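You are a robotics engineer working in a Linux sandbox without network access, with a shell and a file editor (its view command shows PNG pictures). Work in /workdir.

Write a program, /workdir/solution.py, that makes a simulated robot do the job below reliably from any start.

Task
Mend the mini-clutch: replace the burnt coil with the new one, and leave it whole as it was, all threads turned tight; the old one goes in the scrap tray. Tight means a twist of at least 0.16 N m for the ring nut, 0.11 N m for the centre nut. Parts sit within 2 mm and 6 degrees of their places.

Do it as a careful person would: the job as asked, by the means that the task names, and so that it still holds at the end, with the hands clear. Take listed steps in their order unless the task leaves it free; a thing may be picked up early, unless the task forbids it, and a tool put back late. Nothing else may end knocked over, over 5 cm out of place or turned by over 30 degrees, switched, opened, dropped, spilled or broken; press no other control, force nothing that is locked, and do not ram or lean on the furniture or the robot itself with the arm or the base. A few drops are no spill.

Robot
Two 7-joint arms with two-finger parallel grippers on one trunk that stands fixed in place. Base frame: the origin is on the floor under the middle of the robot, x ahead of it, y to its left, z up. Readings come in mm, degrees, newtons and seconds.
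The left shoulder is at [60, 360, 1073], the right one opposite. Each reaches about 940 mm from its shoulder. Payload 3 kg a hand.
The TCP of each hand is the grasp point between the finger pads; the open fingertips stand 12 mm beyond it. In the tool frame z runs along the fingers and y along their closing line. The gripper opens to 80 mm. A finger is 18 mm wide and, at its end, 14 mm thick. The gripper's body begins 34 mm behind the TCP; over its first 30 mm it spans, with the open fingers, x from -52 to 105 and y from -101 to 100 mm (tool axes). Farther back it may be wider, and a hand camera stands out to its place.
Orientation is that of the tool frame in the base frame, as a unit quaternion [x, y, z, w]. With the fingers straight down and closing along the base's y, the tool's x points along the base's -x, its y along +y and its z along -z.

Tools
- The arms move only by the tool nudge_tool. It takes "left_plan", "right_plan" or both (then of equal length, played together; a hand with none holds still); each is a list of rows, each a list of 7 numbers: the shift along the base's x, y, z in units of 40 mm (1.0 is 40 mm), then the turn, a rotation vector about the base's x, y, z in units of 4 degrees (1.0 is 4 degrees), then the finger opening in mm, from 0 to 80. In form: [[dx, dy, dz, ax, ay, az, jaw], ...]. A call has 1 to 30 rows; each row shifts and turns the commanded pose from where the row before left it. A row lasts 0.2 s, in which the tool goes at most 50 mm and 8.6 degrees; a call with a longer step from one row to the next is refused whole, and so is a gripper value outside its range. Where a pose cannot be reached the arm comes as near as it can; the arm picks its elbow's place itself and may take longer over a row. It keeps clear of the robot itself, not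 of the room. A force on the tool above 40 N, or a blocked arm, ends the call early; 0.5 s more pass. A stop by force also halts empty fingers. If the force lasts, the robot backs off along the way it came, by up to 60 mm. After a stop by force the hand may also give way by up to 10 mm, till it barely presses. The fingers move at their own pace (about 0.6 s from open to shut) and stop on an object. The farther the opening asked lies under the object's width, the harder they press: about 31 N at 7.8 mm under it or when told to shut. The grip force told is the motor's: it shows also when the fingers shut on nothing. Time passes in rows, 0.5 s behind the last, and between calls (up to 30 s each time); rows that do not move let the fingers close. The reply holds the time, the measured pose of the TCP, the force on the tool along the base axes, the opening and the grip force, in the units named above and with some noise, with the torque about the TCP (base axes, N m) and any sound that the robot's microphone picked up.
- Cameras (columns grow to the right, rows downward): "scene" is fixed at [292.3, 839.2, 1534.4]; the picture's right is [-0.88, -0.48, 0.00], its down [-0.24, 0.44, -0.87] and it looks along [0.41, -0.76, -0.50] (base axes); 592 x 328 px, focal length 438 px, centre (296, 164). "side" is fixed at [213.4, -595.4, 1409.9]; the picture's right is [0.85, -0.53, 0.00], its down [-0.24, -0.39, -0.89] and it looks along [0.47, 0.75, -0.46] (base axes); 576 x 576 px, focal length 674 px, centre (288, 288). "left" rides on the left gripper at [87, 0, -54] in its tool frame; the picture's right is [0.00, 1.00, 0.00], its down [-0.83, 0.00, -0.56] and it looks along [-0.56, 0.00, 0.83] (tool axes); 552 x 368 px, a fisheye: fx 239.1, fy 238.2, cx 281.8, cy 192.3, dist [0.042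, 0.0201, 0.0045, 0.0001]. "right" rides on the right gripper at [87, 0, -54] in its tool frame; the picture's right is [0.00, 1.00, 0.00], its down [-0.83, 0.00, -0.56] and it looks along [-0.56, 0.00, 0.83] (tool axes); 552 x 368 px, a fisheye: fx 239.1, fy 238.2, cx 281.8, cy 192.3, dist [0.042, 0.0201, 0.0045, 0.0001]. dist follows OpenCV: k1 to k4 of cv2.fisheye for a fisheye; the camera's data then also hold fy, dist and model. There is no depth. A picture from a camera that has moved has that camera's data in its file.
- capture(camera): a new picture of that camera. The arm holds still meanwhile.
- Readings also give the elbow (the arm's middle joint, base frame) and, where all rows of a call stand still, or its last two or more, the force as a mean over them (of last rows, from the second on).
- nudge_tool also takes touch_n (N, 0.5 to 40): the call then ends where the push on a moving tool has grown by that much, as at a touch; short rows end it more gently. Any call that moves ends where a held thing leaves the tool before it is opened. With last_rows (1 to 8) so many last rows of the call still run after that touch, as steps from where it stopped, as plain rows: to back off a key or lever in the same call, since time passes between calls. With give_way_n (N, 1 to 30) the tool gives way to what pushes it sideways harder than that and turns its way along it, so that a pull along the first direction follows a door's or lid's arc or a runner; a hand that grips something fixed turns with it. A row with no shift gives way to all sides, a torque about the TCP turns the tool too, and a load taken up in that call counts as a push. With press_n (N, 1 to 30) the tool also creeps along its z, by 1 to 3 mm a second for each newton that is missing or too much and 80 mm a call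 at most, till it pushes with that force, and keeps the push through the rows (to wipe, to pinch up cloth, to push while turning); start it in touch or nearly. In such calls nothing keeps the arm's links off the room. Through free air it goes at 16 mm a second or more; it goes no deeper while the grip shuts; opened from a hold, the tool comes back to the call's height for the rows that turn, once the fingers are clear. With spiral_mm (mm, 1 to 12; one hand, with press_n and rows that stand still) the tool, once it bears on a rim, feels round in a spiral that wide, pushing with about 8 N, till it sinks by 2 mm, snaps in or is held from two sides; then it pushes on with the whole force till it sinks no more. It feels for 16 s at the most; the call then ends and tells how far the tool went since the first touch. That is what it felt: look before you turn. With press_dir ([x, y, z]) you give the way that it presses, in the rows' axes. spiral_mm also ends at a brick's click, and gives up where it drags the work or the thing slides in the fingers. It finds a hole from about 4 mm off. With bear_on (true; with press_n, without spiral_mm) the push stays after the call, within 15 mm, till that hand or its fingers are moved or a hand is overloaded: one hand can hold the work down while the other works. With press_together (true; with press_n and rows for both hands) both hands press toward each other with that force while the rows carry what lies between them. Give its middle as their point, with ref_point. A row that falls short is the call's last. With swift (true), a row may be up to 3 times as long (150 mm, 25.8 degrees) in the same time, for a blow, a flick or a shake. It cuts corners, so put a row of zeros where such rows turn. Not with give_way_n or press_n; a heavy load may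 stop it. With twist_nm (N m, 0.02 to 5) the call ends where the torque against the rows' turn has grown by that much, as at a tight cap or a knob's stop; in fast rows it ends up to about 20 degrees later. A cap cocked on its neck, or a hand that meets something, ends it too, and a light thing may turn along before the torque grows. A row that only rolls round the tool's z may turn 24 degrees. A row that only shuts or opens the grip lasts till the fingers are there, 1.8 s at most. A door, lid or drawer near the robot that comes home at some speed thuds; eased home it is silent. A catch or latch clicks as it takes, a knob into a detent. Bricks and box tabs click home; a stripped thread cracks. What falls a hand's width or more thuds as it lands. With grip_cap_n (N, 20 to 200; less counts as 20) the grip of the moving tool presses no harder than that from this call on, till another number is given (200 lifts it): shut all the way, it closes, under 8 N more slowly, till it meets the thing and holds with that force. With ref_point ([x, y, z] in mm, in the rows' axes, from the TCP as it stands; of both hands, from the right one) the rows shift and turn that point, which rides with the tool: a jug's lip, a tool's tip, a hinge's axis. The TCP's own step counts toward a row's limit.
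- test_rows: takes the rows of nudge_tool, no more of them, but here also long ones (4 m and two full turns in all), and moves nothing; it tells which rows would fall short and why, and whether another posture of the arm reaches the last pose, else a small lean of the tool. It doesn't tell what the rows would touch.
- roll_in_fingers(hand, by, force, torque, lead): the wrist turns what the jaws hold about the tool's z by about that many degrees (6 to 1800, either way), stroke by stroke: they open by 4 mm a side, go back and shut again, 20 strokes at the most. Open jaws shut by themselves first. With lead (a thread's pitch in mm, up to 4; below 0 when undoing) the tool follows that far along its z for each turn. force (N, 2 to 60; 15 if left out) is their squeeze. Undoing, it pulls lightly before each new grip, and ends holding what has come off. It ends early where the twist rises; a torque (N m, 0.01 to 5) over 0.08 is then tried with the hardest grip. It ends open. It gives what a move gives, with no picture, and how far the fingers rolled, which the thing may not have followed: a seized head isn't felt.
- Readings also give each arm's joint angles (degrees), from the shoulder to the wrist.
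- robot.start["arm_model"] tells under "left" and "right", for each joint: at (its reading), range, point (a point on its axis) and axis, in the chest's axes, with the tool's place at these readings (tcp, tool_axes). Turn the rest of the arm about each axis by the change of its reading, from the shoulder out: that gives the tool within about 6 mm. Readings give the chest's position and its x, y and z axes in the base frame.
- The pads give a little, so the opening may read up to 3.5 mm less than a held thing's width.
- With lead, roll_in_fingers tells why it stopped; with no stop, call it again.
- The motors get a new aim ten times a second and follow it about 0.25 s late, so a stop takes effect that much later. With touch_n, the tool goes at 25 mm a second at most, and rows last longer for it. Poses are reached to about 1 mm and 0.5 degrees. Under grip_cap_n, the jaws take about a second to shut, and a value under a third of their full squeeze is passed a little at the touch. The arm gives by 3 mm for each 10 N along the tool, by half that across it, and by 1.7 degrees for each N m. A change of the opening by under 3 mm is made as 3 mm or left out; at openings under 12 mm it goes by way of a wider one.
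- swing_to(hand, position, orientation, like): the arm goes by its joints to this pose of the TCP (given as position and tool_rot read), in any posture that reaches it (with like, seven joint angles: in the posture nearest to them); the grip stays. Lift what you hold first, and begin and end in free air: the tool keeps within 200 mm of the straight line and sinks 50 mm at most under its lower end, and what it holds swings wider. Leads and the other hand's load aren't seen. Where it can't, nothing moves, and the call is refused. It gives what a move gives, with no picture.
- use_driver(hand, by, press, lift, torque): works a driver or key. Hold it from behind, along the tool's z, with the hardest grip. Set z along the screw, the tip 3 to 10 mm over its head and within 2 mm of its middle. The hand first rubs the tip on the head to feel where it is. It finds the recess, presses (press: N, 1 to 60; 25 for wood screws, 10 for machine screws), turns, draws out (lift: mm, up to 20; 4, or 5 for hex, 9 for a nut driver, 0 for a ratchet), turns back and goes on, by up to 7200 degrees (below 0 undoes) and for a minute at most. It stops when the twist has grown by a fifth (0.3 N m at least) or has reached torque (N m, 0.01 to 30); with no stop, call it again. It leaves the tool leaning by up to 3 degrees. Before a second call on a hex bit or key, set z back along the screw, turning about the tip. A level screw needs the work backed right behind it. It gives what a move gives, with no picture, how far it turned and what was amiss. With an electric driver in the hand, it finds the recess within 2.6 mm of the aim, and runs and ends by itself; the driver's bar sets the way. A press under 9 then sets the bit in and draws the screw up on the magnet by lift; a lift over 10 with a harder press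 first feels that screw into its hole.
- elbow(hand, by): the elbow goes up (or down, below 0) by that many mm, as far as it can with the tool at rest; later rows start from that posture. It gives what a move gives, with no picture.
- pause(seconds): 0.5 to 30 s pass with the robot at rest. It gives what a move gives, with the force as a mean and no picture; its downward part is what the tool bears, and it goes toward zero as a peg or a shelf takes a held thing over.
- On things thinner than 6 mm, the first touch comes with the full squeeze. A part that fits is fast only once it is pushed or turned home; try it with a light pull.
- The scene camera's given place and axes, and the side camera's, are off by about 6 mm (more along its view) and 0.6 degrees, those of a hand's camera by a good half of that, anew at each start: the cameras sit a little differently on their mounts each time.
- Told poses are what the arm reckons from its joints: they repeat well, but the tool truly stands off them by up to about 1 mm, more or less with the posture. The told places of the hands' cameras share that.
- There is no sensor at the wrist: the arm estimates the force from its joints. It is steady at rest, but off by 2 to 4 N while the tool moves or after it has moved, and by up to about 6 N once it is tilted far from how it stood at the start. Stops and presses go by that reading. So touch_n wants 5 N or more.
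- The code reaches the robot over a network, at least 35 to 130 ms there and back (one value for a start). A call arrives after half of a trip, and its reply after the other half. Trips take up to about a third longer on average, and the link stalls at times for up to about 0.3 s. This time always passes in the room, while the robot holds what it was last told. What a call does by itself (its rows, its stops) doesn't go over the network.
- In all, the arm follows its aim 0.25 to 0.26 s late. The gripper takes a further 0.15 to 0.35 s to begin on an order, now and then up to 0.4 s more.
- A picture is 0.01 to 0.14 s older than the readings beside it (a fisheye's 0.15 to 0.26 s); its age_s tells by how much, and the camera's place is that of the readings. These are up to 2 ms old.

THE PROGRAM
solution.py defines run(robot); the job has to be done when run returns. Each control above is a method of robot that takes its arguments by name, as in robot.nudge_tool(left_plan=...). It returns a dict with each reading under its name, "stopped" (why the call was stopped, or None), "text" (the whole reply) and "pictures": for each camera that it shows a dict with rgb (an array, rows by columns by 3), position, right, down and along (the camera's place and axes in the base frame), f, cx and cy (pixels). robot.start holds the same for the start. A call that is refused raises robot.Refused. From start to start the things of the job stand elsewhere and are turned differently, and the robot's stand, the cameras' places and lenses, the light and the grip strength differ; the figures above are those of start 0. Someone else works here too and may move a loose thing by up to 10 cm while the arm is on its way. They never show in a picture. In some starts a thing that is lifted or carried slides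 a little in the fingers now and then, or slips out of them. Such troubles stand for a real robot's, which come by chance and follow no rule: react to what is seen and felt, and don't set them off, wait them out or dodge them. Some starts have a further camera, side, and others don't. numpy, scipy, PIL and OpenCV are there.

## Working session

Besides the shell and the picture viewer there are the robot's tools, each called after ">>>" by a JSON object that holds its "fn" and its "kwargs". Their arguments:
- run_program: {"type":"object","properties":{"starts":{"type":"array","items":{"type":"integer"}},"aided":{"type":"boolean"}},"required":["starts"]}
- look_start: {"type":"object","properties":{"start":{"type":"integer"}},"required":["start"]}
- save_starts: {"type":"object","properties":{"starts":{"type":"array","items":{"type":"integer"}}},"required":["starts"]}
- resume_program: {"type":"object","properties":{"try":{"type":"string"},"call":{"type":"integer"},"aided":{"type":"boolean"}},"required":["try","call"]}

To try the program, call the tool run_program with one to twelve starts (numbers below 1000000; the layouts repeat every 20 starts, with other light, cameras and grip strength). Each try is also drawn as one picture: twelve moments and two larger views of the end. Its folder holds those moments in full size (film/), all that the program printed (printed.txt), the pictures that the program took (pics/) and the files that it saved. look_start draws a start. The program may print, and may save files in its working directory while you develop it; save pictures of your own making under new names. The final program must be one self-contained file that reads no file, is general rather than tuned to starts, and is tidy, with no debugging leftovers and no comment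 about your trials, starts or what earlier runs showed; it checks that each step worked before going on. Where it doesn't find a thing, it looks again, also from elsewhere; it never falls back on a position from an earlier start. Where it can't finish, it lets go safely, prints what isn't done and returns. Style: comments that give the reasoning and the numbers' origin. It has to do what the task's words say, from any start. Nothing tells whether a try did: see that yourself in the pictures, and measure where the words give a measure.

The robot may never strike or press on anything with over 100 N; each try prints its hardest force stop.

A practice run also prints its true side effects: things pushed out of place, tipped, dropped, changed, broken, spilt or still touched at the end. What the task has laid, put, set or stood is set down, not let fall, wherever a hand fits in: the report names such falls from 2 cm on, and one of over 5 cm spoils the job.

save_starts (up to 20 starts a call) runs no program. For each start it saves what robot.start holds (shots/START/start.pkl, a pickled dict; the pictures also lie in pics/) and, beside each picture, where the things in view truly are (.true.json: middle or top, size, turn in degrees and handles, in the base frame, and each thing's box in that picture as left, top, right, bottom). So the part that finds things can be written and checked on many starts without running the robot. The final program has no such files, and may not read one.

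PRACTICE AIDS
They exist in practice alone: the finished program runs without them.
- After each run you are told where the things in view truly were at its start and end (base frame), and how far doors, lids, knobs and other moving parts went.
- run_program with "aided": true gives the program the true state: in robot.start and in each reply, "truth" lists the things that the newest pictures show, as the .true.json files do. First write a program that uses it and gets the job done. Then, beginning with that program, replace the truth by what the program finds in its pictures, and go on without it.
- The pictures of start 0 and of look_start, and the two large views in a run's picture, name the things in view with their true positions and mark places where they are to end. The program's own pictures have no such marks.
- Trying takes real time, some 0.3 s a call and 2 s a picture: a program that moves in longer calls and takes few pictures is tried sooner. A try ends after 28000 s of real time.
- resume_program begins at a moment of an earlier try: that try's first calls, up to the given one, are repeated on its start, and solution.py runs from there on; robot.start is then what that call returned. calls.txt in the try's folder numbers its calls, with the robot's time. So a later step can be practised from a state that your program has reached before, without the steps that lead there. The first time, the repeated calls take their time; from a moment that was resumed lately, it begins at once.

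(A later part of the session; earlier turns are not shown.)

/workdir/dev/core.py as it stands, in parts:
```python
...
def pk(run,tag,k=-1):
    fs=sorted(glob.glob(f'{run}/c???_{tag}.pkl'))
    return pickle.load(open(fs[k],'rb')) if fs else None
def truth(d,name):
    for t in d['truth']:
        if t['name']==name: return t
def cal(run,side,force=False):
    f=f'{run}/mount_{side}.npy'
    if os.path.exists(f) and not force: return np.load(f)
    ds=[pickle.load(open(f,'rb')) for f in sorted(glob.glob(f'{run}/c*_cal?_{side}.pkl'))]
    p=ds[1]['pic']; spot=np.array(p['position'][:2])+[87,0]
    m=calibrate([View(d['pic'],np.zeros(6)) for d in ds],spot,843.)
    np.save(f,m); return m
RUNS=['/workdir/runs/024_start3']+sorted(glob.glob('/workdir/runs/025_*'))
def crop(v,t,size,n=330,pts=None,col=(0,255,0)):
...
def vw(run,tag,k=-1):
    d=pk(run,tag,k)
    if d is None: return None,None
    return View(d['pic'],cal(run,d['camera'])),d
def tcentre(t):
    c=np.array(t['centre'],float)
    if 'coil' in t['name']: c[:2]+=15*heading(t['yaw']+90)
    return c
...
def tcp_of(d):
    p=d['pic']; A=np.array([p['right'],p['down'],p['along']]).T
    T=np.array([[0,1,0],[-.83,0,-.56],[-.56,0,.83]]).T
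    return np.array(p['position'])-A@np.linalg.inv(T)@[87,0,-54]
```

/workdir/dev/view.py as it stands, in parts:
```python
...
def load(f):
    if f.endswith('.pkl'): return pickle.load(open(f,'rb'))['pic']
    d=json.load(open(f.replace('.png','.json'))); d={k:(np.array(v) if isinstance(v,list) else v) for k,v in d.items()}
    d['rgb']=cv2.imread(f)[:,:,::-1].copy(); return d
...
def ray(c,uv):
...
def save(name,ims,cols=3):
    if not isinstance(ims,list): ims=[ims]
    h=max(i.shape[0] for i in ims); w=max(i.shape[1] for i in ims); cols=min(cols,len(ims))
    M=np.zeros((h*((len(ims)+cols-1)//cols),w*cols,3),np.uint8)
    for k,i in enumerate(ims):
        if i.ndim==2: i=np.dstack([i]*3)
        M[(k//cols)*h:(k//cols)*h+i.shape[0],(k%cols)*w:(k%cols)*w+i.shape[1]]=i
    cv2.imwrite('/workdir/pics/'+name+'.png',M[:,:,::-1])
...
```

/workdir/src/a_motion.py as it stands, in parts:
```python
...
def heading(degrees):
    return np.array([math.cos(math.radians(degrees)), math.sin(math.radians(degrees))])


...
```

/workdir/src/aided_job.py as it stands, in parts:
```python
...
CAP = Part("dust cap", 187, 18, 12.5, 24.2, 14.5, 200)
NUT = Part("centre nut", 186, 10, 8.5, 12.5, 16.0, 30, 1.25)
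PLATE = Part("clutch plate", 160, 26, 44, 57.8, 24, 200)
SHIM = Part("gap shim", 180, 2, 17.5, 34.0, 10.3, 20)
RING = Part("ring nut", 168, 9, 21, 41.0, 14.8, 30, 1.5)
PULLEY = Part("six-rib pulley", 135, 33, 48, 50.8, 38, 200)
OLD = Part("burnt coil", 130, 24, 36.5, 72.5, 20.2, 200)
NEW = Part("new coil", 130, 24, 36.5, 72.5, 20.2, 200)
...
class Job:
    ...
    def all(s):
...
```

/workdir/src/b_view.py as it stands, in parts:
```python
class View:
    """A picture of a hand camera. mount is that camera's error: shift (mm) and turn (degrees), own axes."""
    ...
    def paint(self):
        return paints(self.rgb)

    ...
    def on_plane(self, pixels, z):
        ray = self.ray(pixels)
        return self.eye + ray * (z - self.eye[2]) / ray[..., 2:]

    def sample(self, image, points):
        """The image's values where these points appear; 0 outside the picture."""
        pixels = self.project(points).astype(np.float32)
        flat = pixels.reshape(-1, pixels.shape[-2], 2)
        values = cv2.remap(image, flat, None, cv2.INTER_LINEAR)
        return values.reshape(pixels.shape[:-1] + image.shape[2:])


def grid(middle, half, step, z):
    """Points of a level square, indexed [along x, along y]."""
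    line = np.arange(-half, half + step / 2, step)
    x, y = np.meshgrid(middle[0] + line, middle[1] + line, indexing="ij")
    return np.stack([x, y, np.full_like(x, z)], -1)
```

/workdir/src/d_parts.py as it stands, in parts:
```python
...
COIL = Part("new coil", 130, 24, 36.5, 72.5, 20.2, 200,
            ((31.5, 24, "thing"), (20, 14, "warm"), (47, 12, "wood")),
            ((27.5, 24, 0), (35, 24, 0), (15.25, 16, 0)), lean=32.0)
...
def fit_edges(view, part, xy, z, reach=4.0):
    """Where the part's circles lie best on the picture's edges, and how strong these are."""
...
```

```bash
cd /workdir && cat > /tmp/t4.py <<'E'
exec(open('/workdir/dev/core.py').read())
import re
res=pickle.load(open('/tmp/res.pkl','rb'))
for n,(T,F) in res.items():
    F=[x for x in F if not x[5] and np.linalg.norm(x[4])>110]
    print(n,' false',[(round(float(x[0]),2),round(float(x[1]),1),*x[2:5]) for x in sorted(F,key=lambda x:-x[0])[:7]])
    print('   own',sorted(round(float(x[0]),2) for x in T if x[4].endswith(n.replace(' ','')))[:6])
PARTS={p.name:p for p in (CAP,NUT,PLATE,RING,PULLEY,SHIM)}
def log(run):
    out={}
    for l in open(run+'/log.txt'):
        m=re.search(r' p=\[(.*?)\]',l)
        out[int(l.split()[0])]=(np.array(eval(m.group(1))) if m else None,l)
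    return out
for n,p in PARTS.items():
    E=[]
    for run in RUNS:
        L=log(run); tag='parked_'+n.replace(' ','')
        k=int(os.path.basename(glob.glob(f'{run}/c*_{tag}.pkl')[0])[1:4])
        rel=L[k-2][0]
        ko=int(os.path.basename(glob.glob(f'{run}/c*_off_{n.replace(" ","")}.pkl')[0])[1:4])
        v,d=vw(run,tag); m=cal(run,'left')
        xy,e=fit_edges(v,p,rel[:2],m[6]+(16 if p is SHIM else 0),4)
        E.append([*(xy-rel[:2]),*(tcentre(truth(d,n))[:2]-rel[:2]),m[6]-840,e])
    print(n); print(np.array(E).T)
E
python3 /tmp/t4.py
```

```text
dust cap  false []
   own [0.58, 0.61, 0.82, 0.83, 0.83, 0.84]
centre nut  false [(0.67, 4.2, '_start18', 'parked_centrenut', array([-68., 259.])), (0.67, 4.1, '_start18', 'near_centrenut', array([-69., 261.])), (0.67, 4.1, '5_start6', 'near_ringnut', array([ 83., 160.])), (0.67, 3.6, '_start11', 'parked_centrenut', array([-63., 259.])), (0.67, 3.6, '5_start0', 'parked_centrenut', array([-70., 260.])), (0.67, 3.7, '_start12', 'parked_centrenut', array([-64., 259.])), (0.67, 4.0, '_start17', 'near_clutchplate', array([-212.,  338.]))]
   own [0.64, 0.65, 0.67, 0.67, 0.71, 0.71]
clutch plate  false [(0.44, 3.4, '5_start6', 'near_six-ribpulley', array([155., 181.])), (0.44, 3.5, '5_start6', 'parked_six-ribpulley', array([155., 183.])), (0.43, 3.4, '_start11', 'near_clutchplate', array([ 20., 185.])), (0.43, 3.4, '5_start6', 'near_clutchplate', array([ 19., 189.])), (0.43, 3.4, '5_start6', 'parked_clutchplate', array([ 20., 190.])), (0.42, 3.4, '_start11', 'parked_clutchplate', array([ 18., 182.])), (0.4, 3.3, '4_start3', 'parked_six-ribpulley', array([128., 190.]))]
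   own [0.9, 0.95, 0.96, 0.96, 0.96, 0.96]
ring nut  false [(0.89, 7.1, '5_start6', 'near_ringnut', array([-36., 220.])), (0.28, 3.2, '_start17', 'far_dustcap', array([-238.,  112.])), (0.27, 3.3, '_start17', 'far_dustcap', array([-238.,  177.])), (0.25, 3.6, '_start17', 'parked_gapshim', array([-63.,  96.])), (0.25, 4.4, '_start18', 'far_six-ribpulley', array([-20., 253.]))]
   own [0.77, 0.77, 0.79, 0.8, 0.81, 0.82]
six-rib pulley  false [(0.44, 3.3, '_start17', 'near_ringnut', array([ 50., 179.])), (0.44, 3.4, '4_start3', 'near_six-ribpulley', array([156., 171.])), (0.43, 3.2, '4_start3', 'parked_six-ribpulley', array([156., 171.])), (0.42, 3.3, '4_start3', 'parked_six-ribpulley', array([156., 174.])), (0.42, 3.2, '4_start3', 'near_six-ribpulley', array([137., 187.])), (0.41, 3.3, '_start17', 'parked_clutchplate', array([ 36., 215.])), (0.4, 2.7, '5_start6', 'near_ringnut', array([145., 101.]))]
   own [0.9, 0.91, 0.91, 0.92, 0.92, 0.92]
new coil  false [(0.38, 3.4, '_start18', 'far_newcoil', array([ -17., -176.])), (0.37, 3.3, '4_start3', 'far_newcoil', array([ -20., -169.])), (0.34, 3.2, '5_start6', 'right_over', array([ -26., -179.])), (0.32, 2.9, '_start12', 'right_over', array([ -26., -180.])), (0.32, 3.5, '4_start3', 'parked_burntcoil', array([  12., -179.])), (0.31, 3.8, '_start18', 'parked_burntcoil', array([  25., -183.])), (0.3, 3.3, '_start11', 'far_newcoil', array([ -28., -145.]))]
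   own [0.64, 0.65, 0.75, 0.76, 0.77, 0.78]
dust cap
[[-0.5  -0.3  -0.1   1.   -0.7  -1.3  -0.7 ]
 [ 0.1   0.7  -0.4  -0.4  -0.8  -0.2  -0.8 ]
 [-0.2  -0.1  -0.1   0.6  -0.8   0.    0.  ]
 [ 0.2   0.3   0.6  -0.4  -0.2   0.1   0.1 ]
 [ 0.3   0.85  0.97  0.73  1.98  0.21  0.68]
 [ 8.87  9.03  8.15  8.11  8.8   9.29  8.27]]
centre nut
[[-0.8  -0.2   1.8   1.5   0.8  -0.9   0.2 ]
 [-0.4   0.6  -1.   -0.5  -1.2  -0.8  -1.1 ]
 [ 0.1  -0.1   1.2  -0.2  -0.7  -0.3   0.2 ]
 [-0.2   0.1   0.3   0.2  -0.2  -0.4  -0.1 ]
 [ 0.3   0.85  0.97  0.73  1.98  0.21  0.68]
 [ 7.42  9.47  8.24  6.59  8.21  6.92  7.46]]
clutch plate
[[-0.1   0.7   1.9   2.7  -0.5   0.   -0.2 ]
 [-0.3   0.7  -1.   -0.4  -0.9  -0.4  -1.1 ]
 [-0.1   0.2   0.5   0.   -1.1   0.2  -0.5 ]
 [ 0.3   0.1  -0.2  -0.2  -0.1  -0.4   0.3 ]
 [ 0.3   0.85  0.97  0.73  1.98  0.21  0.68]
 [ 8.8   9.7   8.47  8.59 10.31  9.26  8.45]]
ring nut
[[-1.9  -0.8   1.2   2.2  -0.3  -0.7  -2.5 ]
 [ 0.3   0.7  -0.9  -1.5  -1.   -1.1  -0.5 ]
 [-1.7  -0.9   0.6   0.9  -0.5   0.1  -1.  ]
 [ 0.7  -0.1   0.1  -1.3   0.2  -1.    0.3 ]
 [ 0.3   0.85  0.97  0.73  1.98  0.21  0.68]
 [ 8.04  7.67  7.26  7.51  8.23  8.07  7.47]]
six-rib pulley
[[ 0.6  -0.3   1.3   0.7  -0.9   0.4  -0.1 ]
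 [-0.2   0.9  -0.9  -0.2  -0.4  -0.4  -0.7 ]
 [ 0.   -0.1  -0.1   0.2  -1.1   0.2  -0.3 ]
 [-0.2   0.4   0.1  -0.1   0.1  -0.3   0.5 ]
 [ 0.3   0.85  0.97  0.73  1.98  0.21  0.68]
 [ 9.24 10.96  9.84  7.73  8.7   8.55  9.64]]
gap shim
[[-1.1  -0.1   1.9   1.7   0.8  -0.6  -0.9 ]
 [ 1.7   1.   -0.3  -0.7  -1.5  -0.8   0.4 ]
 [-0.7  -0.1   0.2   0.1  -0.2   0.2  -0.3 ]
 [ 1.6   0.4   0.4  -0.1  -0.6   0.   -0.2 ]
 [ 0.3   0.85  0.97  0.73  1.98  0.21  0.68]
 [ 5.38  5.59  5.47  6.01  5.76  5.97  5.54]]
```

```bash
cd /workdir && cat > /tmp/t5.py <<'E'
exec(open('/workdir/dev/core.py').read())
from dataclasses import replace
from scipy.ndimage import maximum_filter
OLD=replace(COIL,edges=((36.5,24,-1),(36.5,0.5,1)))
def tool(d,e):
    r=np.array(d['pic']['right'][:2]); r/=np.linalg.norm(r); return np.array([e@[r[1],-r[0]],e@r])
for run in RUNS:
    out=[]
    for tag,p,n,z in (('near_newcoil',COIL,'new coil',0),('near_newcoil',OLD,'new coil',0),('on_old',OLD,'burnt coil',130),('in_newcoil',COIL,'new coil',130),('in_newcoil',OLD,'new coil',130),('parked_burntcoil',OLD,'burnt coil',4)):
        v,d=vw(run,tag); m=cal(run,'right')
        c=tcentre(truth(d,n))[:2] if z!=130 else np.array(truth(pk(run,'axis0'),'dust cap')['centre'][:2])
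        xy,e=fit_edges(v,p,c,m[6]+z,4)
        out.append(f'{tool(d,xy-c)} {e:.1f}')
    print(run[-8:],np.round(m[6]-840,1),' | '.join(out))
rs=np.arange(1,50,0.25); zs=np.arange(-3,75,0.25); acc=np.zeros((len(zs),len(rs),3)); k=0
for run in RUNS:
    v,d=vw(run,'on_old'); c=np.array([*truth(pk(run,'axis0'),'dust cap')['centre'][:2],0]); az=np.arctan2(*(v.eye-c)[1::-1]); tab=cal(run,'right')[6]+130
    a=az+np.linspace(-np.pi,np.pi,36,endpoint=False); img=v.rgb.astype(np.float32)
    def P(dr): return np.stack(np.broadcast_arrays(c[0]+(rs[None,:,None]+dr)*np.cos(a),c[1]+(rs[None,:,None]+dr)*np.sin(a),tab+zs[:,None,None]),-1).reshape(len(zs),-1,3)
    g=np.sqrt(np.linalg.norm(v.sample(img,P(.5))-v.sample(img,P(-.5)),axis=-1)).reshape(len(zs),len(rs),-1)
    near=np.cos(a-az)>0
    acc[...,0]+=g[...,near].mean(-1); acc[...,2]+=g[...,~near].mean(-1); acc[...,1]+=g.mean(-1); k+=1
acc/=k
for ch,nm in ((0,'near'),(2,'far'),(1,'all')):
    A=acc[...,ch]; m=(A==maximum_filter(A,9)); I=np.argwhere(m); I=sorted(I,key=lambda i:-A[tuple(i)])[:9]
    print(nm,[(float(rs[j]),float(zs[i]),round(float(A[i,j]),1)) for i,j in I])
E
python3 /tmp/t5.py
```

```text
4_start3 -0.1 [ 0.61 -1.19] 8.4 | [-0.23 -2.68] 5.3 | [0.14 0.84] 9.3 | [ 0.12 -0.63] 9.5 | [-0.26  0.62] 7.8 | [ 0.12 -0.26] 5.3
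5_start0 -0.6 [-0.64 -0.04] 9.5 | [-2.79 -0.47] 5.6 | [-0.86 -0.08] 9.7 | [-1.12 -0.34] 9.8 | [-1.64 -1.48] 7.7 | [-1.03 -0.48] 5.3
_start11 -0.1 [ 0.39 -0.46] 9.4 | [-1.88 -0.37] 5.9 | [-0.66  0.85] 10.2 | [0.07 0.31] 10.7 | [ 0.18 -1.27] 8.7 | [-0.09  0.03] 6.0
_start12 0.1 [-0.16  0.56] 8.2 | [-2.95  0.58] 5.5 | [-0.52  0.3 ] 8.7 | [-0.6 -0.7] 8.8 | [-0.85 -2.04] 7.7 | [-1.14 -0.22] 4.9
_start17 0.2 [0.09 1.56] 10.2 | [-0.63  0.71] 7.1 | [-0.41 -0.11] 9.9 | [-0.56  0.81] 9.9 | [-0.96  2.09] 8.5 | [-0.51 -0.24] 6.7
_start18 -0.3 [0.61 0.51] 9.4 | [-0.82 -1.2 ] 5.7 | [-0.32  0.65] 9.4 | [0.42 0.43] 10.1 | [0.46 2.34] 7.5 | [-0.29 -0.21] 5.9
5_start6 0.3 [ 0.68 -0.34] 7.7 | [-0.33  1.16] 4.9 | [ 0.2  -0.46] 8.0 | [-0.14 -0.63] 8.6 | [-0.46 -1.66] 7.1 | [-0.16 -0.15] 5.0
near [(36.25, 23.25, 11.3), (13.75, 49.0, 11.2), (44.5, -1.5, 8.9), (44.25, 2.0, 8.9), (14.5, 34.5, 7.9), (8.5, 47.25, 7.2), (36.0, 65.0, 6.8), (3.0, 53.5, 6.5), (3.5, 56.25, 6.5)]
far [(13.75, 48.0, 10.0), (5.0, 74.75, 6.9), (35.5, 25.5, 6.4), (3.25, 74.75, 6.4), (4.75, 68.75, 6.0), (7.75, 54.25, 5.6), (46.5, -1.0, 5.2), (47.25, -3.0, 5.2), (1.0, -2.0, 5.0)]
all [(13.75, 48.0, 10.6), (36.25, 23.25, 9.0), (44.0, 4.0, 7.0), (10.5, 59.0, 6.4), (8.75, 49.25, 6.2), (6.75, 70.0, 6.0), (8.5, 65.25, 6.0), (2.75, 71.75, 5.9), (5.0, 74.75, 5.8)]
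```

```bash
cd /workdir && cat > /tmp/v4.py <<'E'
exec(open('/workdir/dev/core.py').read())
ims=[]
for tag,z in (('near_newcoil',24),('far_newcoil',24),('in_newcoil',154)):
  for run in RUNS:
    v,d=vw(run,tag); t=truth(d,'new coil'); c=tcentre(t); m=cal(run,'right'); h=heading(t['yaw']-90); n=np.array([-h[1],h[0]])
    a=np.arange(25,80,.25); b=np.arange(-25,25,.25)
    P=np.concatenate([c[:2]+a[:,None,None]*h+b[None,:,None]*n,np.full((len(a),len(b),1),m[6]+z)],-1)
    im=v.sample(v.rgb,P); im[::20,100]=(255,0,0); im[100,::20]=(255,0,0)
    ims.append(im)
save('a',ims,7)
E
python3 /tmp/v4.py
```

```text
(no output)
```

View /workdir/pics/a.png

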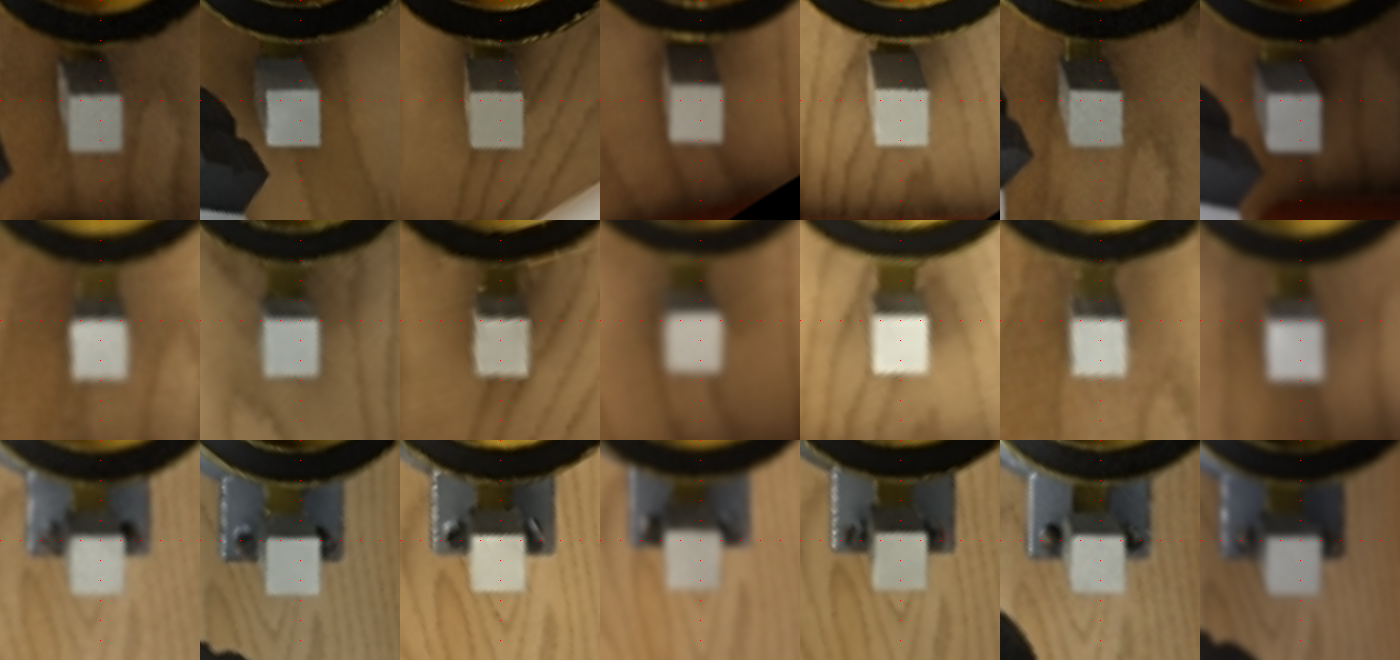

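```bash
cd /workdir && cat > /tmp/v5.py <<'E'
exec(open('/workdir/dev/core.py').read())
ims=[]
for run in RUNS[1:3]:
  C=np.array(truth(pk(run,'axis0'),'dust cap')['centre'][:2]); peg=C+[-125.5,65]
  for tag in ('cal1_left','cal0_left','parked_centrenut','hover_gapshim','lifted_gapshim','low_gapshim'):
    v,d=vw(run,tag); ims.append(crop(v,[*peg,850],60,230))
for run in RUNS[1:3]:
  for tag in ('seated_gapshim','off_gapshim','gripped_gapshim','lifted_gapshim','above_gapshim','fitted_gapshim'):
    v,d=vw(run,tag); ims.append(crop(v,tcp_of(d)-[0,0,9],60,230))
save('a',ims,6)
E
python3 /tmp/v5.py; grep -h "SET gap\|GRASP gap\|INHAND.*shim" runs/025_start{0,12}/printed.txt; grep -n "near_ring" -B3 -A1 runs/025_start6/log.txt | cut -c1-200
```

```text
   GRASP gap shim [ 0.2 -0.1  0.2] 33.6 [-1.  -0.6  0.6]
   INHAND seated_gap shim gap shim tool xyz [0.2 0.1 9.9] base [-0.2  0.1 -9.9] tilt 0 yaw -100.0 w 33.6
   INHAND off_gap shim gap shim tool xyz [ 0.  -0.1  9.7] base [ 0.  -0.1 -9.7] tilt 0 yaw -100.0 w 33.6
   INHAND hover_gap shim gap shim tool xyz [0.3 0.6 9.5] base [-0.3  0.6 -9.5] tilt 0 yaw -100.0 w 33.6
   INHAND low_gap shim gap shim tool xyz [0.5 0.8 9.4] base [-0.5  0.8 -9.4] tilt 0 yaw -100.0 w 33.6
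   SET gap shim [0.6 0.6 0. ] [-2.  -1.5  0.5]
   GRASP gap shim [0.5 0.  0.5] 33.9 [-1.6 -0.6 -0.6]
   INHAND gripped_gap shim gap shim tool xyz [ 0.5 -0.2  9.8] base [-0.5  0.  -9.8] tilt 1 yaw -101.0 w 33.9
   INHAND lifted_gap shim gap shim tool xyz [0.3 0.5 9.8] base [-0.1  0.6 -9.8] tilt 1 yaw -101.0 w 33.9
   INHAND above_gap shim gap shim tool xyz [ 0.9 -0.4 10.1] base [ -0.9  -0.1 -10.1] tilt 1 yaw -101.0 w 33.9
   INHAND fitted_gap shim gap shim tool xyz [ 0.5 -0.1 10.2] base [ -0.6   0.  -10.2] tilt 0 yaw -102.0 w 33.9
   GRASP gap shim [0.  0.  0.7] 33.5 [-1.2  2.1  2.1]
   INHAND seated_gap shim gap shim tool xyz [-0.  -0.  10.7] base [  0.    0.  -10.7] tilt 0 yaw -79.0 w 33.5
   INHAND off_gap shim gap shim tool xyz [ 0.2 -0.  10.2] base [ -0.2   0.  -10.2] tilt 0 yaw -79.0 w 33.5
   INHAND hover_gap shim gap shim tool xyz [ 0.4  0.5 10.4] base [ -0.4   0.5 -10.4] tilt 0 yaw -79.0 w 33.5
   INHAND low_gap shim gap shim tool xyz [ 0.3 -0.1 10.4] base [ -0.3  -0.1 -10.4] tilt 0 yaw -79.0 w 33.5
   SET gap shim [0.4 0.1 0.8] [ 0.5 -0.3  1.3]
   GRASP gap shim [ 0.1 -0.4 -0.1] 33.8 [0.3 1.4 1.2]
   INHAND gripped_gap shim gap shim tool xyz [0.2 0.3 9.2] base [-0.1  0.4 -9.2] tilt 0 yaw -79.0 w 33.8
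   INHAND lifted_gap shim gap shim tool xyz [ 0.6 -0.4  9.5] base [-0.7 -0.2 -9.5] tilt 0 yaw -79.0 w 33.8
   INHAND above_gap shim gap shim tool xyz [ 0.2 -0.4  9.4] base [-0.3 -0.3 -9.4] tilt 0 yaw -79.0 w 33.8
   INHAND fitted_gap shim gap shim tool xyz [0.6 0.2 9.7] base [-0.5  0.3 -9.7] tilt 0 yaw -79.0 w 33.8
277-277 t=468.0 nudge l n=12 d=[-39.6 226.1 -70.7] jaw=80  p=[680.3, 315.4, 1010.2] ypr=[-0.3 -0.  -0.1] F=[0.5, -0.1, 1.0] T=-0.13 w=79.9 g=0.1 q7=2.6  
278-278 capture left far_ring nut
279-279 t=469.9 nudge l n=6 d=[  -1.     0.  -118.7] jaw=55  p=[679.1, 315.3, 891.0] ypr=[-0.3 -0.  -0.1] F=[0.1, 0.2, 1.4] T=0.03 w=54.7 g=0.1 q7=2.0  
280:280 capture left near_ring nut
281-281 t=472.5 nudge l n=10 d=[ 62. -50.   0.] jaw=55  p=[741.1, 265.2, 890.5] ypr=[29.5  0.   0. ] F=[1.3, -0.9, 2.0] T=-0.14 w=54.7 g=0.1 q7=34.5  
282:282 capture left near_ring nut
283-283 t=475.0 nudge l n=9 d=[ 13. -11.   0.] jaw=55  p=[753.4, 254.2, 890.9] ypr=[14.5  0.1 -0.2] F=[0.2, 0.2, 0.3] T=-0.09 w=54.7 g=0.0 q7=21.2  
284:284 capture left near_ring nut
285-285 t=476.4 nudge l n=4 d=[  0.   0. -22.] jaw=55  p=[753.1, 254.0, 869.3] ypr=[14.5  0.1 -0.2] F=[1.4, -0.5, 0.2] T=-0.14 w=54.7 g=0.0 q7=21.2  
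```

View /workdir/pics/a.png

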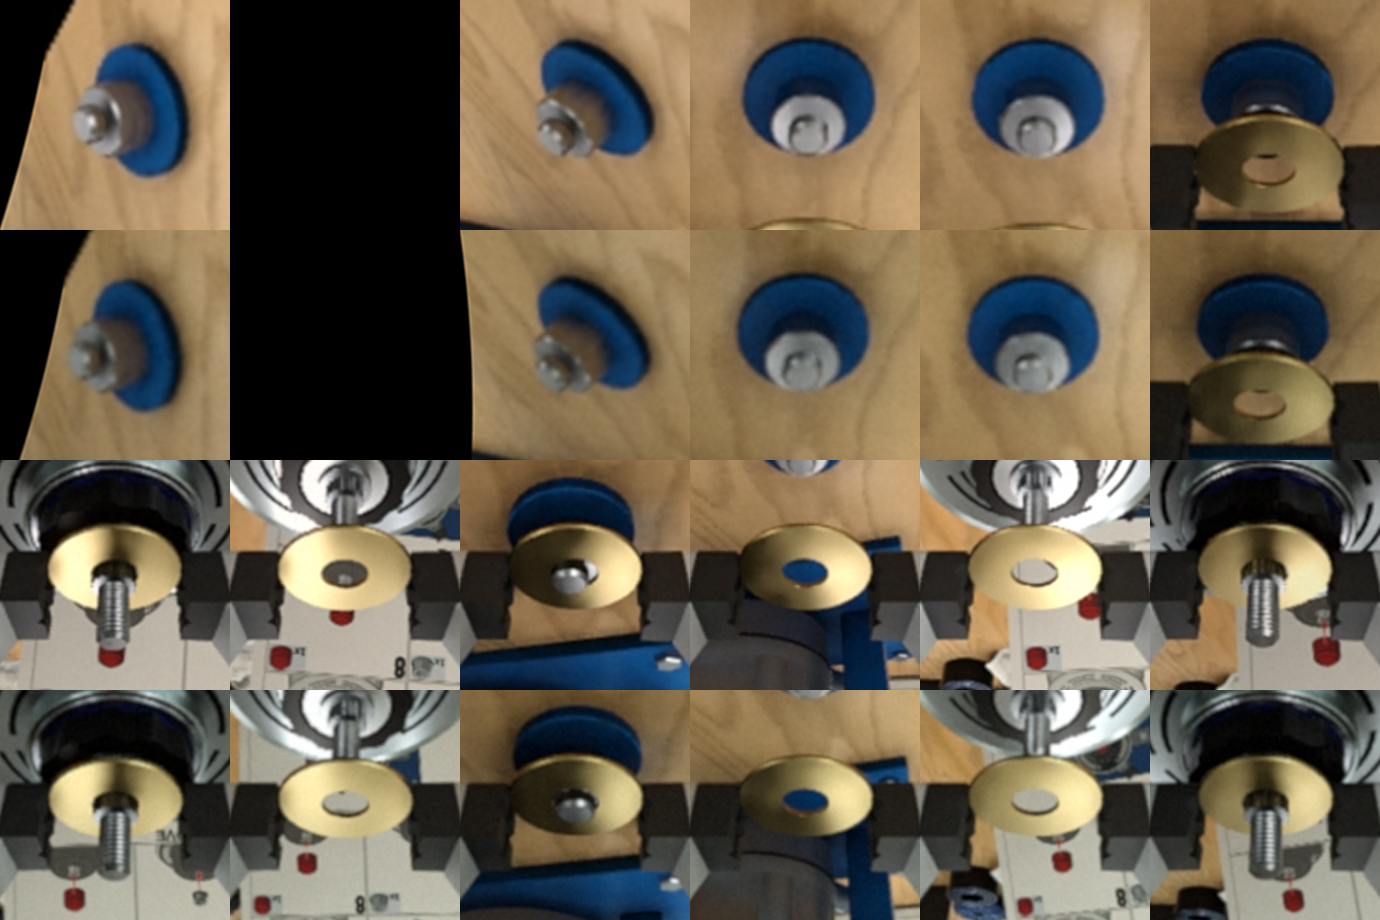

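```bash
cd /workdir && for r in runs/024_start3 runs/025_*; do echo $r $(grep "grip_cap_n': 200" $r/log.txt | grep " l n" | sed 's/.* g=\([0-9.]*\).*/\1/' | tr '\n' ' ') "| 30:" $(grep "grip_cap_n': 30" $r/log.txt | sed 's/.* g=\([0-9.]*\).*/\1/' | tr '\n' ' ' | cut -c1-80); done
cat > src/e_scene.py <<'E'


def blobs(mask, least):
    """Outlines of the patches of a mask that cover at least so many pixels."""
    outlines, _ = cv2.findContours(mask.astype(np.uint8), cv2.RETR_EXTERNAL, cv2.CHAIN_APPROX_NONE)
    return [outline[:, 0].astype(np.float32) for outline in outlines if cv2.contourArea(outline) >= least]


def find_cap(views):
    """Middle of the fitted dust cap, from two views: a red spot of its size above the blue base plate."""
    spots = [[(view, view.ray((blob.min(0) + blob.max(0)) / 2), math.sqrt(cv2.contourArea(blob)) / view.focal[0])
              for blob in blobs(view.paint["red"], 20)] for view in views]
    best, most = None, 0.1
    for first, second in itertools.combinations(spots, 2):
        for (a, ray_a, size_a), (b, ray_b, size_b) in itertools.product(first, second):
            if ray_a @ ray_b > math.cos(math.radians(15)):
                continue
            far_a, far_b = np.linalg.lstsq(np.stack([ray_a, -ray_b], 1), b.eye - a.eye, rcond=None)[0]
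            ends = np.array([a.eye + far_a * ray_a, b.eye + far_b * ray_b])
            # The mounts' errors let the rays miss each other by about a centimetre.
            if np.linalg.norm(ends[0] - ends[1]) > 20 or not all(17 < s < 30 for s in (far_a * size_a, far_b * size_b)):
                continue
            middle = ends.mean(0)
            base = grid(middle, 80, 8, middle[2] - CAP_MIDDLE + 6)
            blue = min(view.sample(view.paint["blue"], base).mean() for view in (a, b))
            if blue > most:
                best, most = middle, blue
    return best


def base_heading(views, axis, table):
    """How the compressor is turned: the direction in which the outline of its base plate lines up."""
    rims = []
    for view in views:
        beside_wood = cv2.dilate(view.paint["wood"], np.ones((7, 7), np.uint8))
        outline = np.concatenate(blobs(view.paint["blue"], 50) or [np.zeros((1, 2))])
        rim = view.on_plane(outline[beside_wood[tuple(outline.astype(int).T[::-1])] > 0], table + 4)[:, :2] - axis
        rims.append(rim[np.linalg.norm(rim, axis=1) < 120])

    def lined_up(angle):
        across = [rim @ heading(angle + side) for rim in rims for side in (0, 90)]
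        return sum(np.exp(-(offsets[:, None] - offsets) ** 2 / 2).sum() for offsets in across)

    rough = max(range(-44, 45, 2), key=lined_up)
    return max(rough + np.arange(-2, 2, 0.2), key=lined_up)


def find_tray(view, table):
    """Middle of the orange tray, if the whole of its rim (135 by 170 mm, 30 high) is in the picture."""
    for blob in blobs(view.paint["orange"], 500):
        middle, sides, _ = cv2.minAreaRect(view.on_plane(blob, table + 30)[:, :2].astype(np.float32))
        if np.abs(np.sort(sides) - [135, 170]).max() < 25:
            return np.array(middle)
    return None


def plug_heading(view, xy, z):
    """Direction from the new coil's axis to its white plug, a 14 mm cube centred 59.5 mm out and 20 mm high."""
    def points(angles, sideways):
        out = np.stack([heading(angle) for angle in angles])[:, None, None]
        flat = xy + out * np.linspace(55, 64, 7)[:, None] + out[..., ::-1] * [-1, 1] * np.array(sideways)[:, None, None]
        return np.concatenate([flat, np.full_like(flat[..., :1], z + 20)], -1)

    def white(sideways):
        return view.sample(view.paint["grey"], points(np.arange(360), sideways)).mean((1, 2))

    fit = white([-5, 0, 5]) - white([-17, 17])
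    if fit.max() < 0.45:
        return None
    angles = fit.argmax() + np.arange(-10, 10, 0.2)
    light = view.rgb[..., 2].astype(np.float32)
    step = view.sample(light, points(angles, [-6, 6])) - view.sample(light, points(angles, [-8, 8]))
    return angles[step.mean((1, 2)).argmax()]
E
sed -i 's/^PEG = .*/PEG = Part("peg", 0, 21, 18, 0, 0, 0,/' src/d_parts.py
echo 'CAP_MIDDLE = CAP.seat + CAP.height / 2' >> src/d_parts.py
cat > /tmp/t6.py <<'E'
exec(open('/workdir/dev/core.py').read())
import json
for s in range(20):
    st=pickle.load(open(f'shots/{s}/start.pkl','rb')); T=json.load(open(f'shots/{s}/pics/000_left.true.json'))['things']
    c=np.array([t for t in T if t['name']=='dust cap'][0]['centre'])
    vs=[View(st['pictures'][k],np.zeros(6)) for k in ('left','right')]
    r=find_cap(vs); print(s,None if r is None else r-c, end=' | ')
print()
for run in RUNS:
    c=np.array(truth(pk(run,'axis0'),'dust cap')['centre']); m=cal(run,'left')
    vs=[vw(run,t)[0] for t in ('axis-90','axis0')]
    t0=time.time(); r=find_cap(vs); r2=find_cap([vw(run,t)[0] for t in ('axis-180','axis0')]); h=base_heading(vs+[vw(run,'cal_hi_left')[0]],c[:2],m[6])
    out=[]
    for tag in ('near_newcoil','far_newcoil','in_newcoil','right_over'):
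        v,d=vw(run,tag); t=truth(d,'new coil'); z=cal(run,'right')[6]+(130 if tag[0]=='i' else 0)
        xy,e=fit_edges(v,COIL,tcentre(t)[:2],z); a=plug_heading(v,xy,z); out.append(None if a is None else round(float((a-t['yaw']+90+180)%360-180),1))
    tr=[find_tray(vw(run,t)[0],840) for t in ('right_over','cal_hi_right','cal_hi_left','parked_burntcoil','on_old')]
    print(run[-8:],r-c,r2-c,round(h,2),out,[None if x is None else np.round(x-c[:2]-[-105,-230]) for x in tr],round(time.time()-t0,1))
E
python3 /tmp/t6.py
```

```text
runs/024_start3 32.3 31.4 32.1 31.9 32.0 32.6 32.2 32.2 32.0 31.5 | 30: 31.8 32.3 31.7 31.8 32.5 31.8 31.5 32.2 32.7 31.8 32.0 32.2 32.0 31.1 31.9 32.7
runs/025_start0 31.2 31.1 30.7 30.6 31.1 31.4 31.0 31.1 30.9 31.0 | 30: 30.6 30.7 31.1 31.0 31.3 31.5 31.1 31.5 31.2 31.3 31.0 30.7 31.0 30.9 31.1 30.8
runs/025_start11 33.3 33.7 33.3 32.8 33.3 32.9 33.1 33.1 33.1 32.5 | 30: 33.0 33.3 33.2 33.2 33.2 33.4 32.8 33.6 33.3 32.8 33.3 32.9 32.9 32.9 32.5 33.0
runs/025_start12 34.8 35.0 35.2 35.3 35.0 35.3 34.4 35.3 35.0 35.0 | 30: 27.3 26.2 26.1 26.4 26.2 26.6 26.1 26.0 27.1 27.6 27.6 27.2 27.2 27.7 27.4 26.8
runs/025_start17 39.4 39.0 38.8 38.6 39.4 38.9 38.9 39.1 38.7 38.9 | 30: 26.9 27.4 27.9 28.2 28.4 28.6 27.9 28.3 25.9 26.9 27.6 27.3 26.3 27.0 27.0 26.8
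runs/025_start18 29.0 29.1 29.1 29.4 29.6 29.1 29.2 29.1 28.7 28.7 | 30: 29.1 29.0 29.4 28.9 28.5 29.0 29.1 28.8 29.1 29.1 28.5 29.1 29.2 29.0 28.3 28.8
runs/025_start6 40.8 40.8 40.7 41.3 41.0 41.0 40.9 41.1 40.9 | 30: 23.3 27.2 24.8 24.5 25.4 24.9 24.7 24.6 26.4 24.6 24.9 24.5 27.4 24.9 27.2 24.9
0 [-1.56 -1.62 -8.47] | 1 [ 0.86 -2.87 -3.18] | 2 [-1.34 -3.11 -6.35] | 3 [ 1.73 -3.55 -7.74] | 4 [-5.39 -0.23  0.88] | 5 [-1.98 -2.9  -3.68] | 6 [-2.57 -3.24 -0.52] | 7 [-3.33 -0.85 -0.42] | 8 [-6.69 -0.58  4.44] | 9 [-3.82 -9.42 -3.94] | 10 [-0.97  1.53 -6.2 ] | 11 [-0.89 -7.55 -2.52] | 12 [-0.81 -2.05 -0.86] | 13 [-3.08 -0.39 -6.39] | 14 [-1.63 -5.28 -5.23] | 15 [-4.19 -5.18 -7.79] | 16 [-6.71  0.56  4.  ] | 17 [ 2.68 -2.77 -3.55] | 18 [-4.8  -1.11 -6.7 ] | 19 [-2.41 -8.09 -2.74] | 
4_start3 [-0.79  0.39 -2.9 ] [-0.81 -0.15 -2.35] -0.0 [0.0, 0.4, 0.2, 0.2] [array([ 2., -0.]), array([-3., -5.]), None, array([-0., -0.]), array([-15.,  27.])] 0.4
5_start0 [-0.48  0.69 -3.42] [-0.47  0.58 -3.17] -0.0 [118.0, -0.8, -96.0, -0.6] [array([2., 2.]), array([-2., -6.]), None, array([1., 1.]), array([ 3., 14.])] 0.4
_start11 [ 0.85 -0.6  -3.  ] [ 0.73 -1.15 -2.22] -0.0 [-0.2, 0.2, -0.6, -0.2] [array([ 2., -1.]), array([-1., -5.]), None, array([ 0., -0.]), array([30., 41.])] 0.4
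_start12 [ 0.86 -0.08 -2.49] [ 1.3  -0.39 -2.46] -0.0 [-1.0, -1.0, -0.6, -0.8] [array([3., 1.]), array([-1., -6.]), None, array([1., 1.]), None] 0.4
_start17 [ 0.28 -0.46 -2.71] [-0.26 -0.68 -1.89] 0.4 [-0.6, -0.2, -0.2, -0.6] [array([4., 1.]), array([-1., -5.]), None, array([ 0., -0.]), array([ 2., 13.])] 0.4
_start18 [-0.91 -0.01 -3.11] [-0.16 -0.34 -3.22] 0.2 [-1.2, -0.6, -96.0, -0.6] [array([ 1., -1.]), array([-3., -6.]), None, array([-0.,  0.]), array([ 3., 13.])] 0.3
5_start6 [-0.82 -0.48 -2.99] [-1.13 -0.81 -2.83] 0.4 [-0.8, -0.8, -96.4, -1.2] [array([-0., -0.]), array([-1., -5.]), None, array([-0.,  0.]), array([-0., 10.])] 0.4
```

```bash
cd /workdir && cat > /tmp/t7.py <<'E'
exec(open('/workdir/dev/core.py').read())
for run in RUNS:
    out=[]
    for f in sorted(glob.glob(run+'/c*.pkl')):
        tag=os.path.basename(f)[5:-4]
        if not tag.startswith(('on_','in_','cam','seated_cl','seated_gap')): continue
        d=pickle.load(open(f,'rb'))
        out.append(tag[:9]+':'+','.join(f"{n[:2]}{truth(d,n)['yaw']:.0f}" for n in ('centre nut','ring nut','clutch plate') if truth(d,n) and truth(d,n)['centre'][2]>950))
    print(run[-8:],' '.join(out))
E
python3 /tmp/t7.py; cat dev/e14.py dev/e15.py dev/e17.py dev/e18.py | cut -c1-200; cut -c1-900 runs/019_start2/printed.txt | tail -22
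```

```text
4_start3 on_dustca:cl-90 on_centre:ce-90,cl-90 on_clutch:cl-90 seated_cl:cl-90 on_gapshi:ri-90 seated_ga:ri-90 on_ringnu:ri-90 on_six-ri: on_old: in_newcoi: in_six-ri: in_ringnu:ri150 in_gapshi:ri150 in_clutch:ri150,cl-90 cam:ce54,ri150,cl-90 in_centre:ce54,ri150,cl-90 in_dustca:ce54,ri150,cl-90
5_start0 on_dustca:cl-90 on_centre:ce-90,cl-90 on_clutch:cl-90 seated_cl:cl-90 on_gapshi:ri-90 seated_ga:ri-90 on_ringnu:ri-90 on_six-ri: on_old: in_newcoi: in_six-ri: in_ringnu:ri150 in_gapshi:ri150 in_clutch:ri150,cl-90 cam:ce151,ri150,cl-92 in_centre:ce151,ri150,cl-92 in_dustca:ce151,ri150,cl-92
_start11 on_dustca:cl-90 on_centre:ce-90,cl-90 on_clutch:cl-90 seated_cl:cl-90 on_gapshi:ri-90 seated_ga:ri-90 on_ringnu:ri-90 on_six-ri: on_old: in_newcoi: in_six-ri: in_ringnu:ri150 in_gapshi:ri150 in_clutch:ri150,cl-90 cam:ce150,ri150,cl-92 in_centre:ce150,ri150,cl-92
_start12 on_dustca:cl-90 on_centre:ce-90,cl-90 on_clutch:cl-90 seated_cl:cl-90 on_gapshi:ri-90 seated_ga:ri-90 on_ringnu:ri-90 on_six-ri: on_old: in_newcoi: in_six-ri: in_ringnu:ri150 in_gapshi:ri150 in_clutch:ri150,cl-91 cam:ce152,ri150,cl-93 in_centre:ce152,ri150,cl-93 in_dustca:ce152,ri150,cl-93
_start17 on_dustca:cl-90 on_centre:ce-90,cl-90 on_clutch:cl-90 seated_cl:cl-90 on_gapshi:ri-90 seated_ga:ri-90 on_ringnu:ri-90 on_six-ri: on_old: in_newcoi: in_six-ri: in_ringnu:ri152 in_gapshi:ri152 in_clutch:ri152,cl-91 cam:ce154,ri152,cl-92 in_centre:ce154,ri152,cl-92 in_dustca:ce154,ri152,cl-92
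_start18 on_dustca:cl-90 on_centre:ce-90,cl-90 on_clutch:cl-90 seated_cl:cl-90 on_gapshi:ri-90 seated_ga:ri-90 on_ringnu:ri-90 on_six-ri: on_old: in_newcoi: in_six-ri: in_ringnu:ri150 in_gapshi:ri150 in_clutch:ri150,cl-90 cam:ce152,ri150,cl-92 in_centre:ce152,ri150,cl-92 in_dustca:ce152,ri150,cl-92
5_start6 on_dustca:cl-90 on_centre:ce-90,cl-90 on_clutch:cl-90 seated_cl:cl-90 on_gapshi:ri-90 seated_ga:ri-90 on_ringnu:ri-90 on_six-ri: on_old: in_newcoi: in_six-ri: in_ringnu:ri138 in_gapshi:ri138
def run(robot):
    L=Arm(robot,'left'); C=np.array([720,90.]); L.jaw=0
    WATCH[:]=['ring nut']
    z=1024.5
    for i in range(3):
        L.grip(52); L.go([*C,z]); 
        y=(L.R*DOWN.inv()).as_euler('ZYX',degrees=True)[0]; y=y-360 if y>110 else y
        L.rows([[0,0,0,0,0,(80-y)/12/4,52]]*12,'go'); L.go([*C,z],still=1)
        L.grip(0,grip_cap_n=30)
        out=[];done=False
        for k in range(28):
            L.rows([[0,0,-1.5/360*10/40,0,0,-2.5,0]],'go')
            y=(L.R*DOWN.inv()).as_euler('ZYX',degrees=True)[0]
            t=L.last['left_wrist_torque'][2]
            out.append((round(float(y),1),t,L.w))
            if t>0.45 or L.last['stopped']: done=True; break
        print(out); L.snap(f'tring{i}')
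        z-=1.17
        if done: break
    for i in range(8):
        L.rows([[0,0,0,0,0,-0.5,0]]*1+[[0]*7]*1,'more'); 
        if i%2: L.snap('tringend')
def run(robot):
    L=Arm(robot,'left'); C=np.array([720,90.]); L.jaw=0
    WATCH[:]=['ring nut']
    L.grip(0,grip_cap_n=200); 
    out=[]
    for i in range(14):
        L.rows([[0,0,0,0,0,-0.75,0]]*1,'go'); out.append((L.last['left_wrist_torque'][2],L.w,L.last['left_grasp_force']))
    print(out); L.snap('tring')
    L.grip(52); L.go(L.p+[0,0,60]); 
    WATCH[:]=['gap shim']
    pick(L,[591.5,155.5],868,48,20); L.snap('tshim0')
    P=np.array([595,155.])
    fine(L,np.array([*P,880]),tool()); L.go([*P,858],step=2,touch_n=5,tag='set'); L.snap('tshim1')
    L.grip(48); L.go(L.p+[0,0,30],still=1); L.snap('tshim2')
    t=[t for t in robot.capture(camera='left')['truth'] if t['name']=='gap shim'][0]
    if t['tilt']>3: return
    fine(L,np.array([*P,875]),tool()); L.go([*P,t['centre'][2]+9],step=3,still=1,tag='down'); L.grip(0); L.go(L.p+[0,0,30],still=1); L.snap('tshim3')
    L.go([*P,1100]); L.go([*C,1100]); L.go([*C,1060]); fine(L,np.array([*C,1042]),tool()); L.snap('tshim4')
    L.go([*C,1025],step=2,touch_n=5,tag='set'); L.snap('tshim5');L.grip(48); L.go(L.p+[0,0,40],still=1); L.snap('tshim6')
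    WATCH[:]=['clutch plate']
    pick(L,[640.2,380.3],864,72); L.snap('tplate0')
    L.go([*L.p[:2],1100]); L.go([*C,1100]); fine(L,np.array([*C,1070]),tool()); L.snap('tplate1')
    for i in range(3):
        L.go(np.array([*L.p[:2],1020]),step=3,touch_n=8,tag='insert'); L.snap(f'tplate{i+2}')
        if L.p[2]<1025: break
    else: return
    L.grip(72); L.go(L.p+[0,0,50]); L.snap('tplatein')
def yaw(L):
    y=(L.R*DOWN.inv()).as_euler('ZYX',degrees=True)[0]; return y-360 if y>95 else y
def run(robot):
    L=Arm(robot,'left'); C=np.array([720,90.]); L.jaw=0
    WATCH[:]=['centre nut']
    z=1045.2
    for i in range(7):
        L.grip(26); y0=yaw(L)
        n=int((75-y0)//60)
        L.rows([[0,0,0,0,0,5,26]]*(3*n),'go'); L.go([*C,z],tool(y0+60*n),still=1)
        L.grip(0,grip_cap_n=25)
        out=[];stall=False
        for k in range(14):
            L.rows([[0,0,-1.25/360*20/40,0,0,-5,0]],'go'); out.append((L.last['left_wrist_torque'][2],L.w))
            z-=1.25/18
            if L.w>12.9: stall=True; break
        print(out); L.snap(f'tnut{i}')
        if stall: break
    out=[]
    for i in range(24):
        L.rows([[0,0,0,0,0,-0.75,0]]*1,'go'); out.append((round(float(yaw(L))),L.last['left_wrist_torque'][2],L.w))
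        if i%8==7: L.snap('tnutend')
    print(out)
def yaw(L):
    y=(L.R*DOWN.inv()).as_euler('ZYX',degrees=True)[0]; return y-360 if y>95 else y
def run(robot):
    L=Arm(robot,'left'); C=np.array([720,90.]); L.jaw=0
    WATCH[:]=['centre nut','clutch plate']
    for cap in (30,200):
        L.grip(26); L.go([*C,1041],tool(29),still=1); L.grip(0,grip_cap_n=cap)
        out=[]
        for i in range(30):
            L.rows([[0,0,0,0,0,-1,0]]*1,'go'); out.append((L.last['left_wrist_torque'][2],L.w))
            if i%15==14: L.snap('tnutend')
        print(out)
    L.grip(30); L.go(L.p+[0,0,50]); L.go(R=tool())
    WATCH[:]=['dust cap']
    pick(L,[561,280.2],855,42,30); L.snap('tcap0')
    L.go([*L.p[:2],1100]); L.go([*C,1100]); fine(L,np.array([*C,1060]),tool()); L.snap('tcap1')
    L.go([*C,1036],step=2,touch_n=5,tag='set'); L.snap('tcap2')
    for i in range(12):
        L.rows([[0,0,-1/40,0,0,0,0]]+[[0]*7]*2,'push')
        if L.f[2]>28: break
    L.snap('tcap3')
   fine 1 [-0.6  0.6  0.8]
[921.3] down left p=[641.5 269.3 854.4] ypr=[ 0.5 -0.1 -0. ] F=[0.1, 1.0, 0.5] T=[-0.22, -0.05, 0.02] w=30.0 g=0.1 stop=
[923.3] grip left p=[641.5 269.2 854.4] ypr=[ 0.5 -0.1 -0. ] F=[0.1, 1.0, 0.3] T=[-0.22, -0.05, 0.02] w=12.5 g=21.9 stop=
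[924.3] lift left p=[641.3 269.4 884.6] ypr=[0.3 0.3 0. ] F=[-0.5, 0.3, 0.2] T=[-0.12, -0.1, 0.07] w=12.5 g=22.2 stop=
   truth: [('centre nut', [641.0, 269.0, 875.0], -120.0, 0)]
   fine 3 [-0.4  0.4 -0.3]
   truth: [('centre nut', [719.0, 89.0, 1050.0], -40.0, 0)]
[935.5] set left p=[ 720.2   90.8 1048.7] ypr=[80.   0.   0.2] F=[0.0, 0.7, 1.2] T=[-0.26, -0.06, -0.04] w=12.5 g=22.1 stop=stopped in row 7 (left hand): the force on the tool changed by as much as w
   truth: [('centre nut', [720.0, 90.0, 1039.0], -40.0, 0)]
[936.9] press left p=[ 720.2   90.8 1048.7] ypr=[80.  0.  0.] F=[1.8, 1.9, 4.4] T=[-0.25, -0.03, -0.03] w=12.5 g=21.8 stop=
[942.7] on left p=[ 719.8   90.5 1047.4] ypr=[140.1  -0.1   0. ] F=[1.7, 2.3, 5.1] T=[-0.25, 0.05, 0.0] w=12.5 g=22.8 stop=
   truth: [('centre nut', [720.0, 90.0, 1038.0], 20.0, 0)]
[944.4] grip left p=[ 719.8   90.5 1047.4] ypr=[140.1  -0.1   0. ] F=[0.1, 0.2, 1.4] T=[-0.26, 0.01, -0.02] w=25.5 g=0.2 stop=
[950.8] grip left p=[ 719.9   89.5 1047.7] ypr=[79.7  0.2  0.1] F=[-2.7, -1.3, 0.0] T=[0.03, -0.07, -0.15] w=12.5 g=19.4 stop=
[956.3] on left p=[ 720.8   90.4 1046.6] ypr=[173.1   0.2   0.1] F=[0.3, 0.9, 0.6] T=[-0.08, -0.05, 0.17] w=12.5 g=19.3 stop=stopped in row 19 (left hand): the torque grew by the amount asked; the com
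   truth: [('centre nut', [720.0, 90.0, 1037.0], 114.0, 0)]
[(-190, 0.2, 12.5), (-193, 0.24, 12.5), (-196, 0.18, 12.5), (-199, 0.06, 12.5), (-202, 0.05, 12.5), (-205, 0.09, 12.5), (-208, 0.05, 12.5), (-211, 0.06, 12.5), (-214, 0.11, 12.5), (-217, 0.1, 12.5), (-220, 0.07, 12.5), (-223, 0.05, 12.5), (-226, 0.03, 12.5), (-229, 0.07, 12.5), (-232, 0.09, 12.5), (-235, 0.05, 12.5), (-238, -0.01, 12.5), (-241, -0.02, 12.5), (-244, -0.04, 12.5), (-247, 0.06, 12.5), (-250, 0.08, 12.5), (107, 0.03, 12.5), (104, 0.13, 12.5), (101, 0.19, 12.5)]
   truth: [('centre nut', [720.0, 90.0, 1036.0], 41.0, 0)]
```

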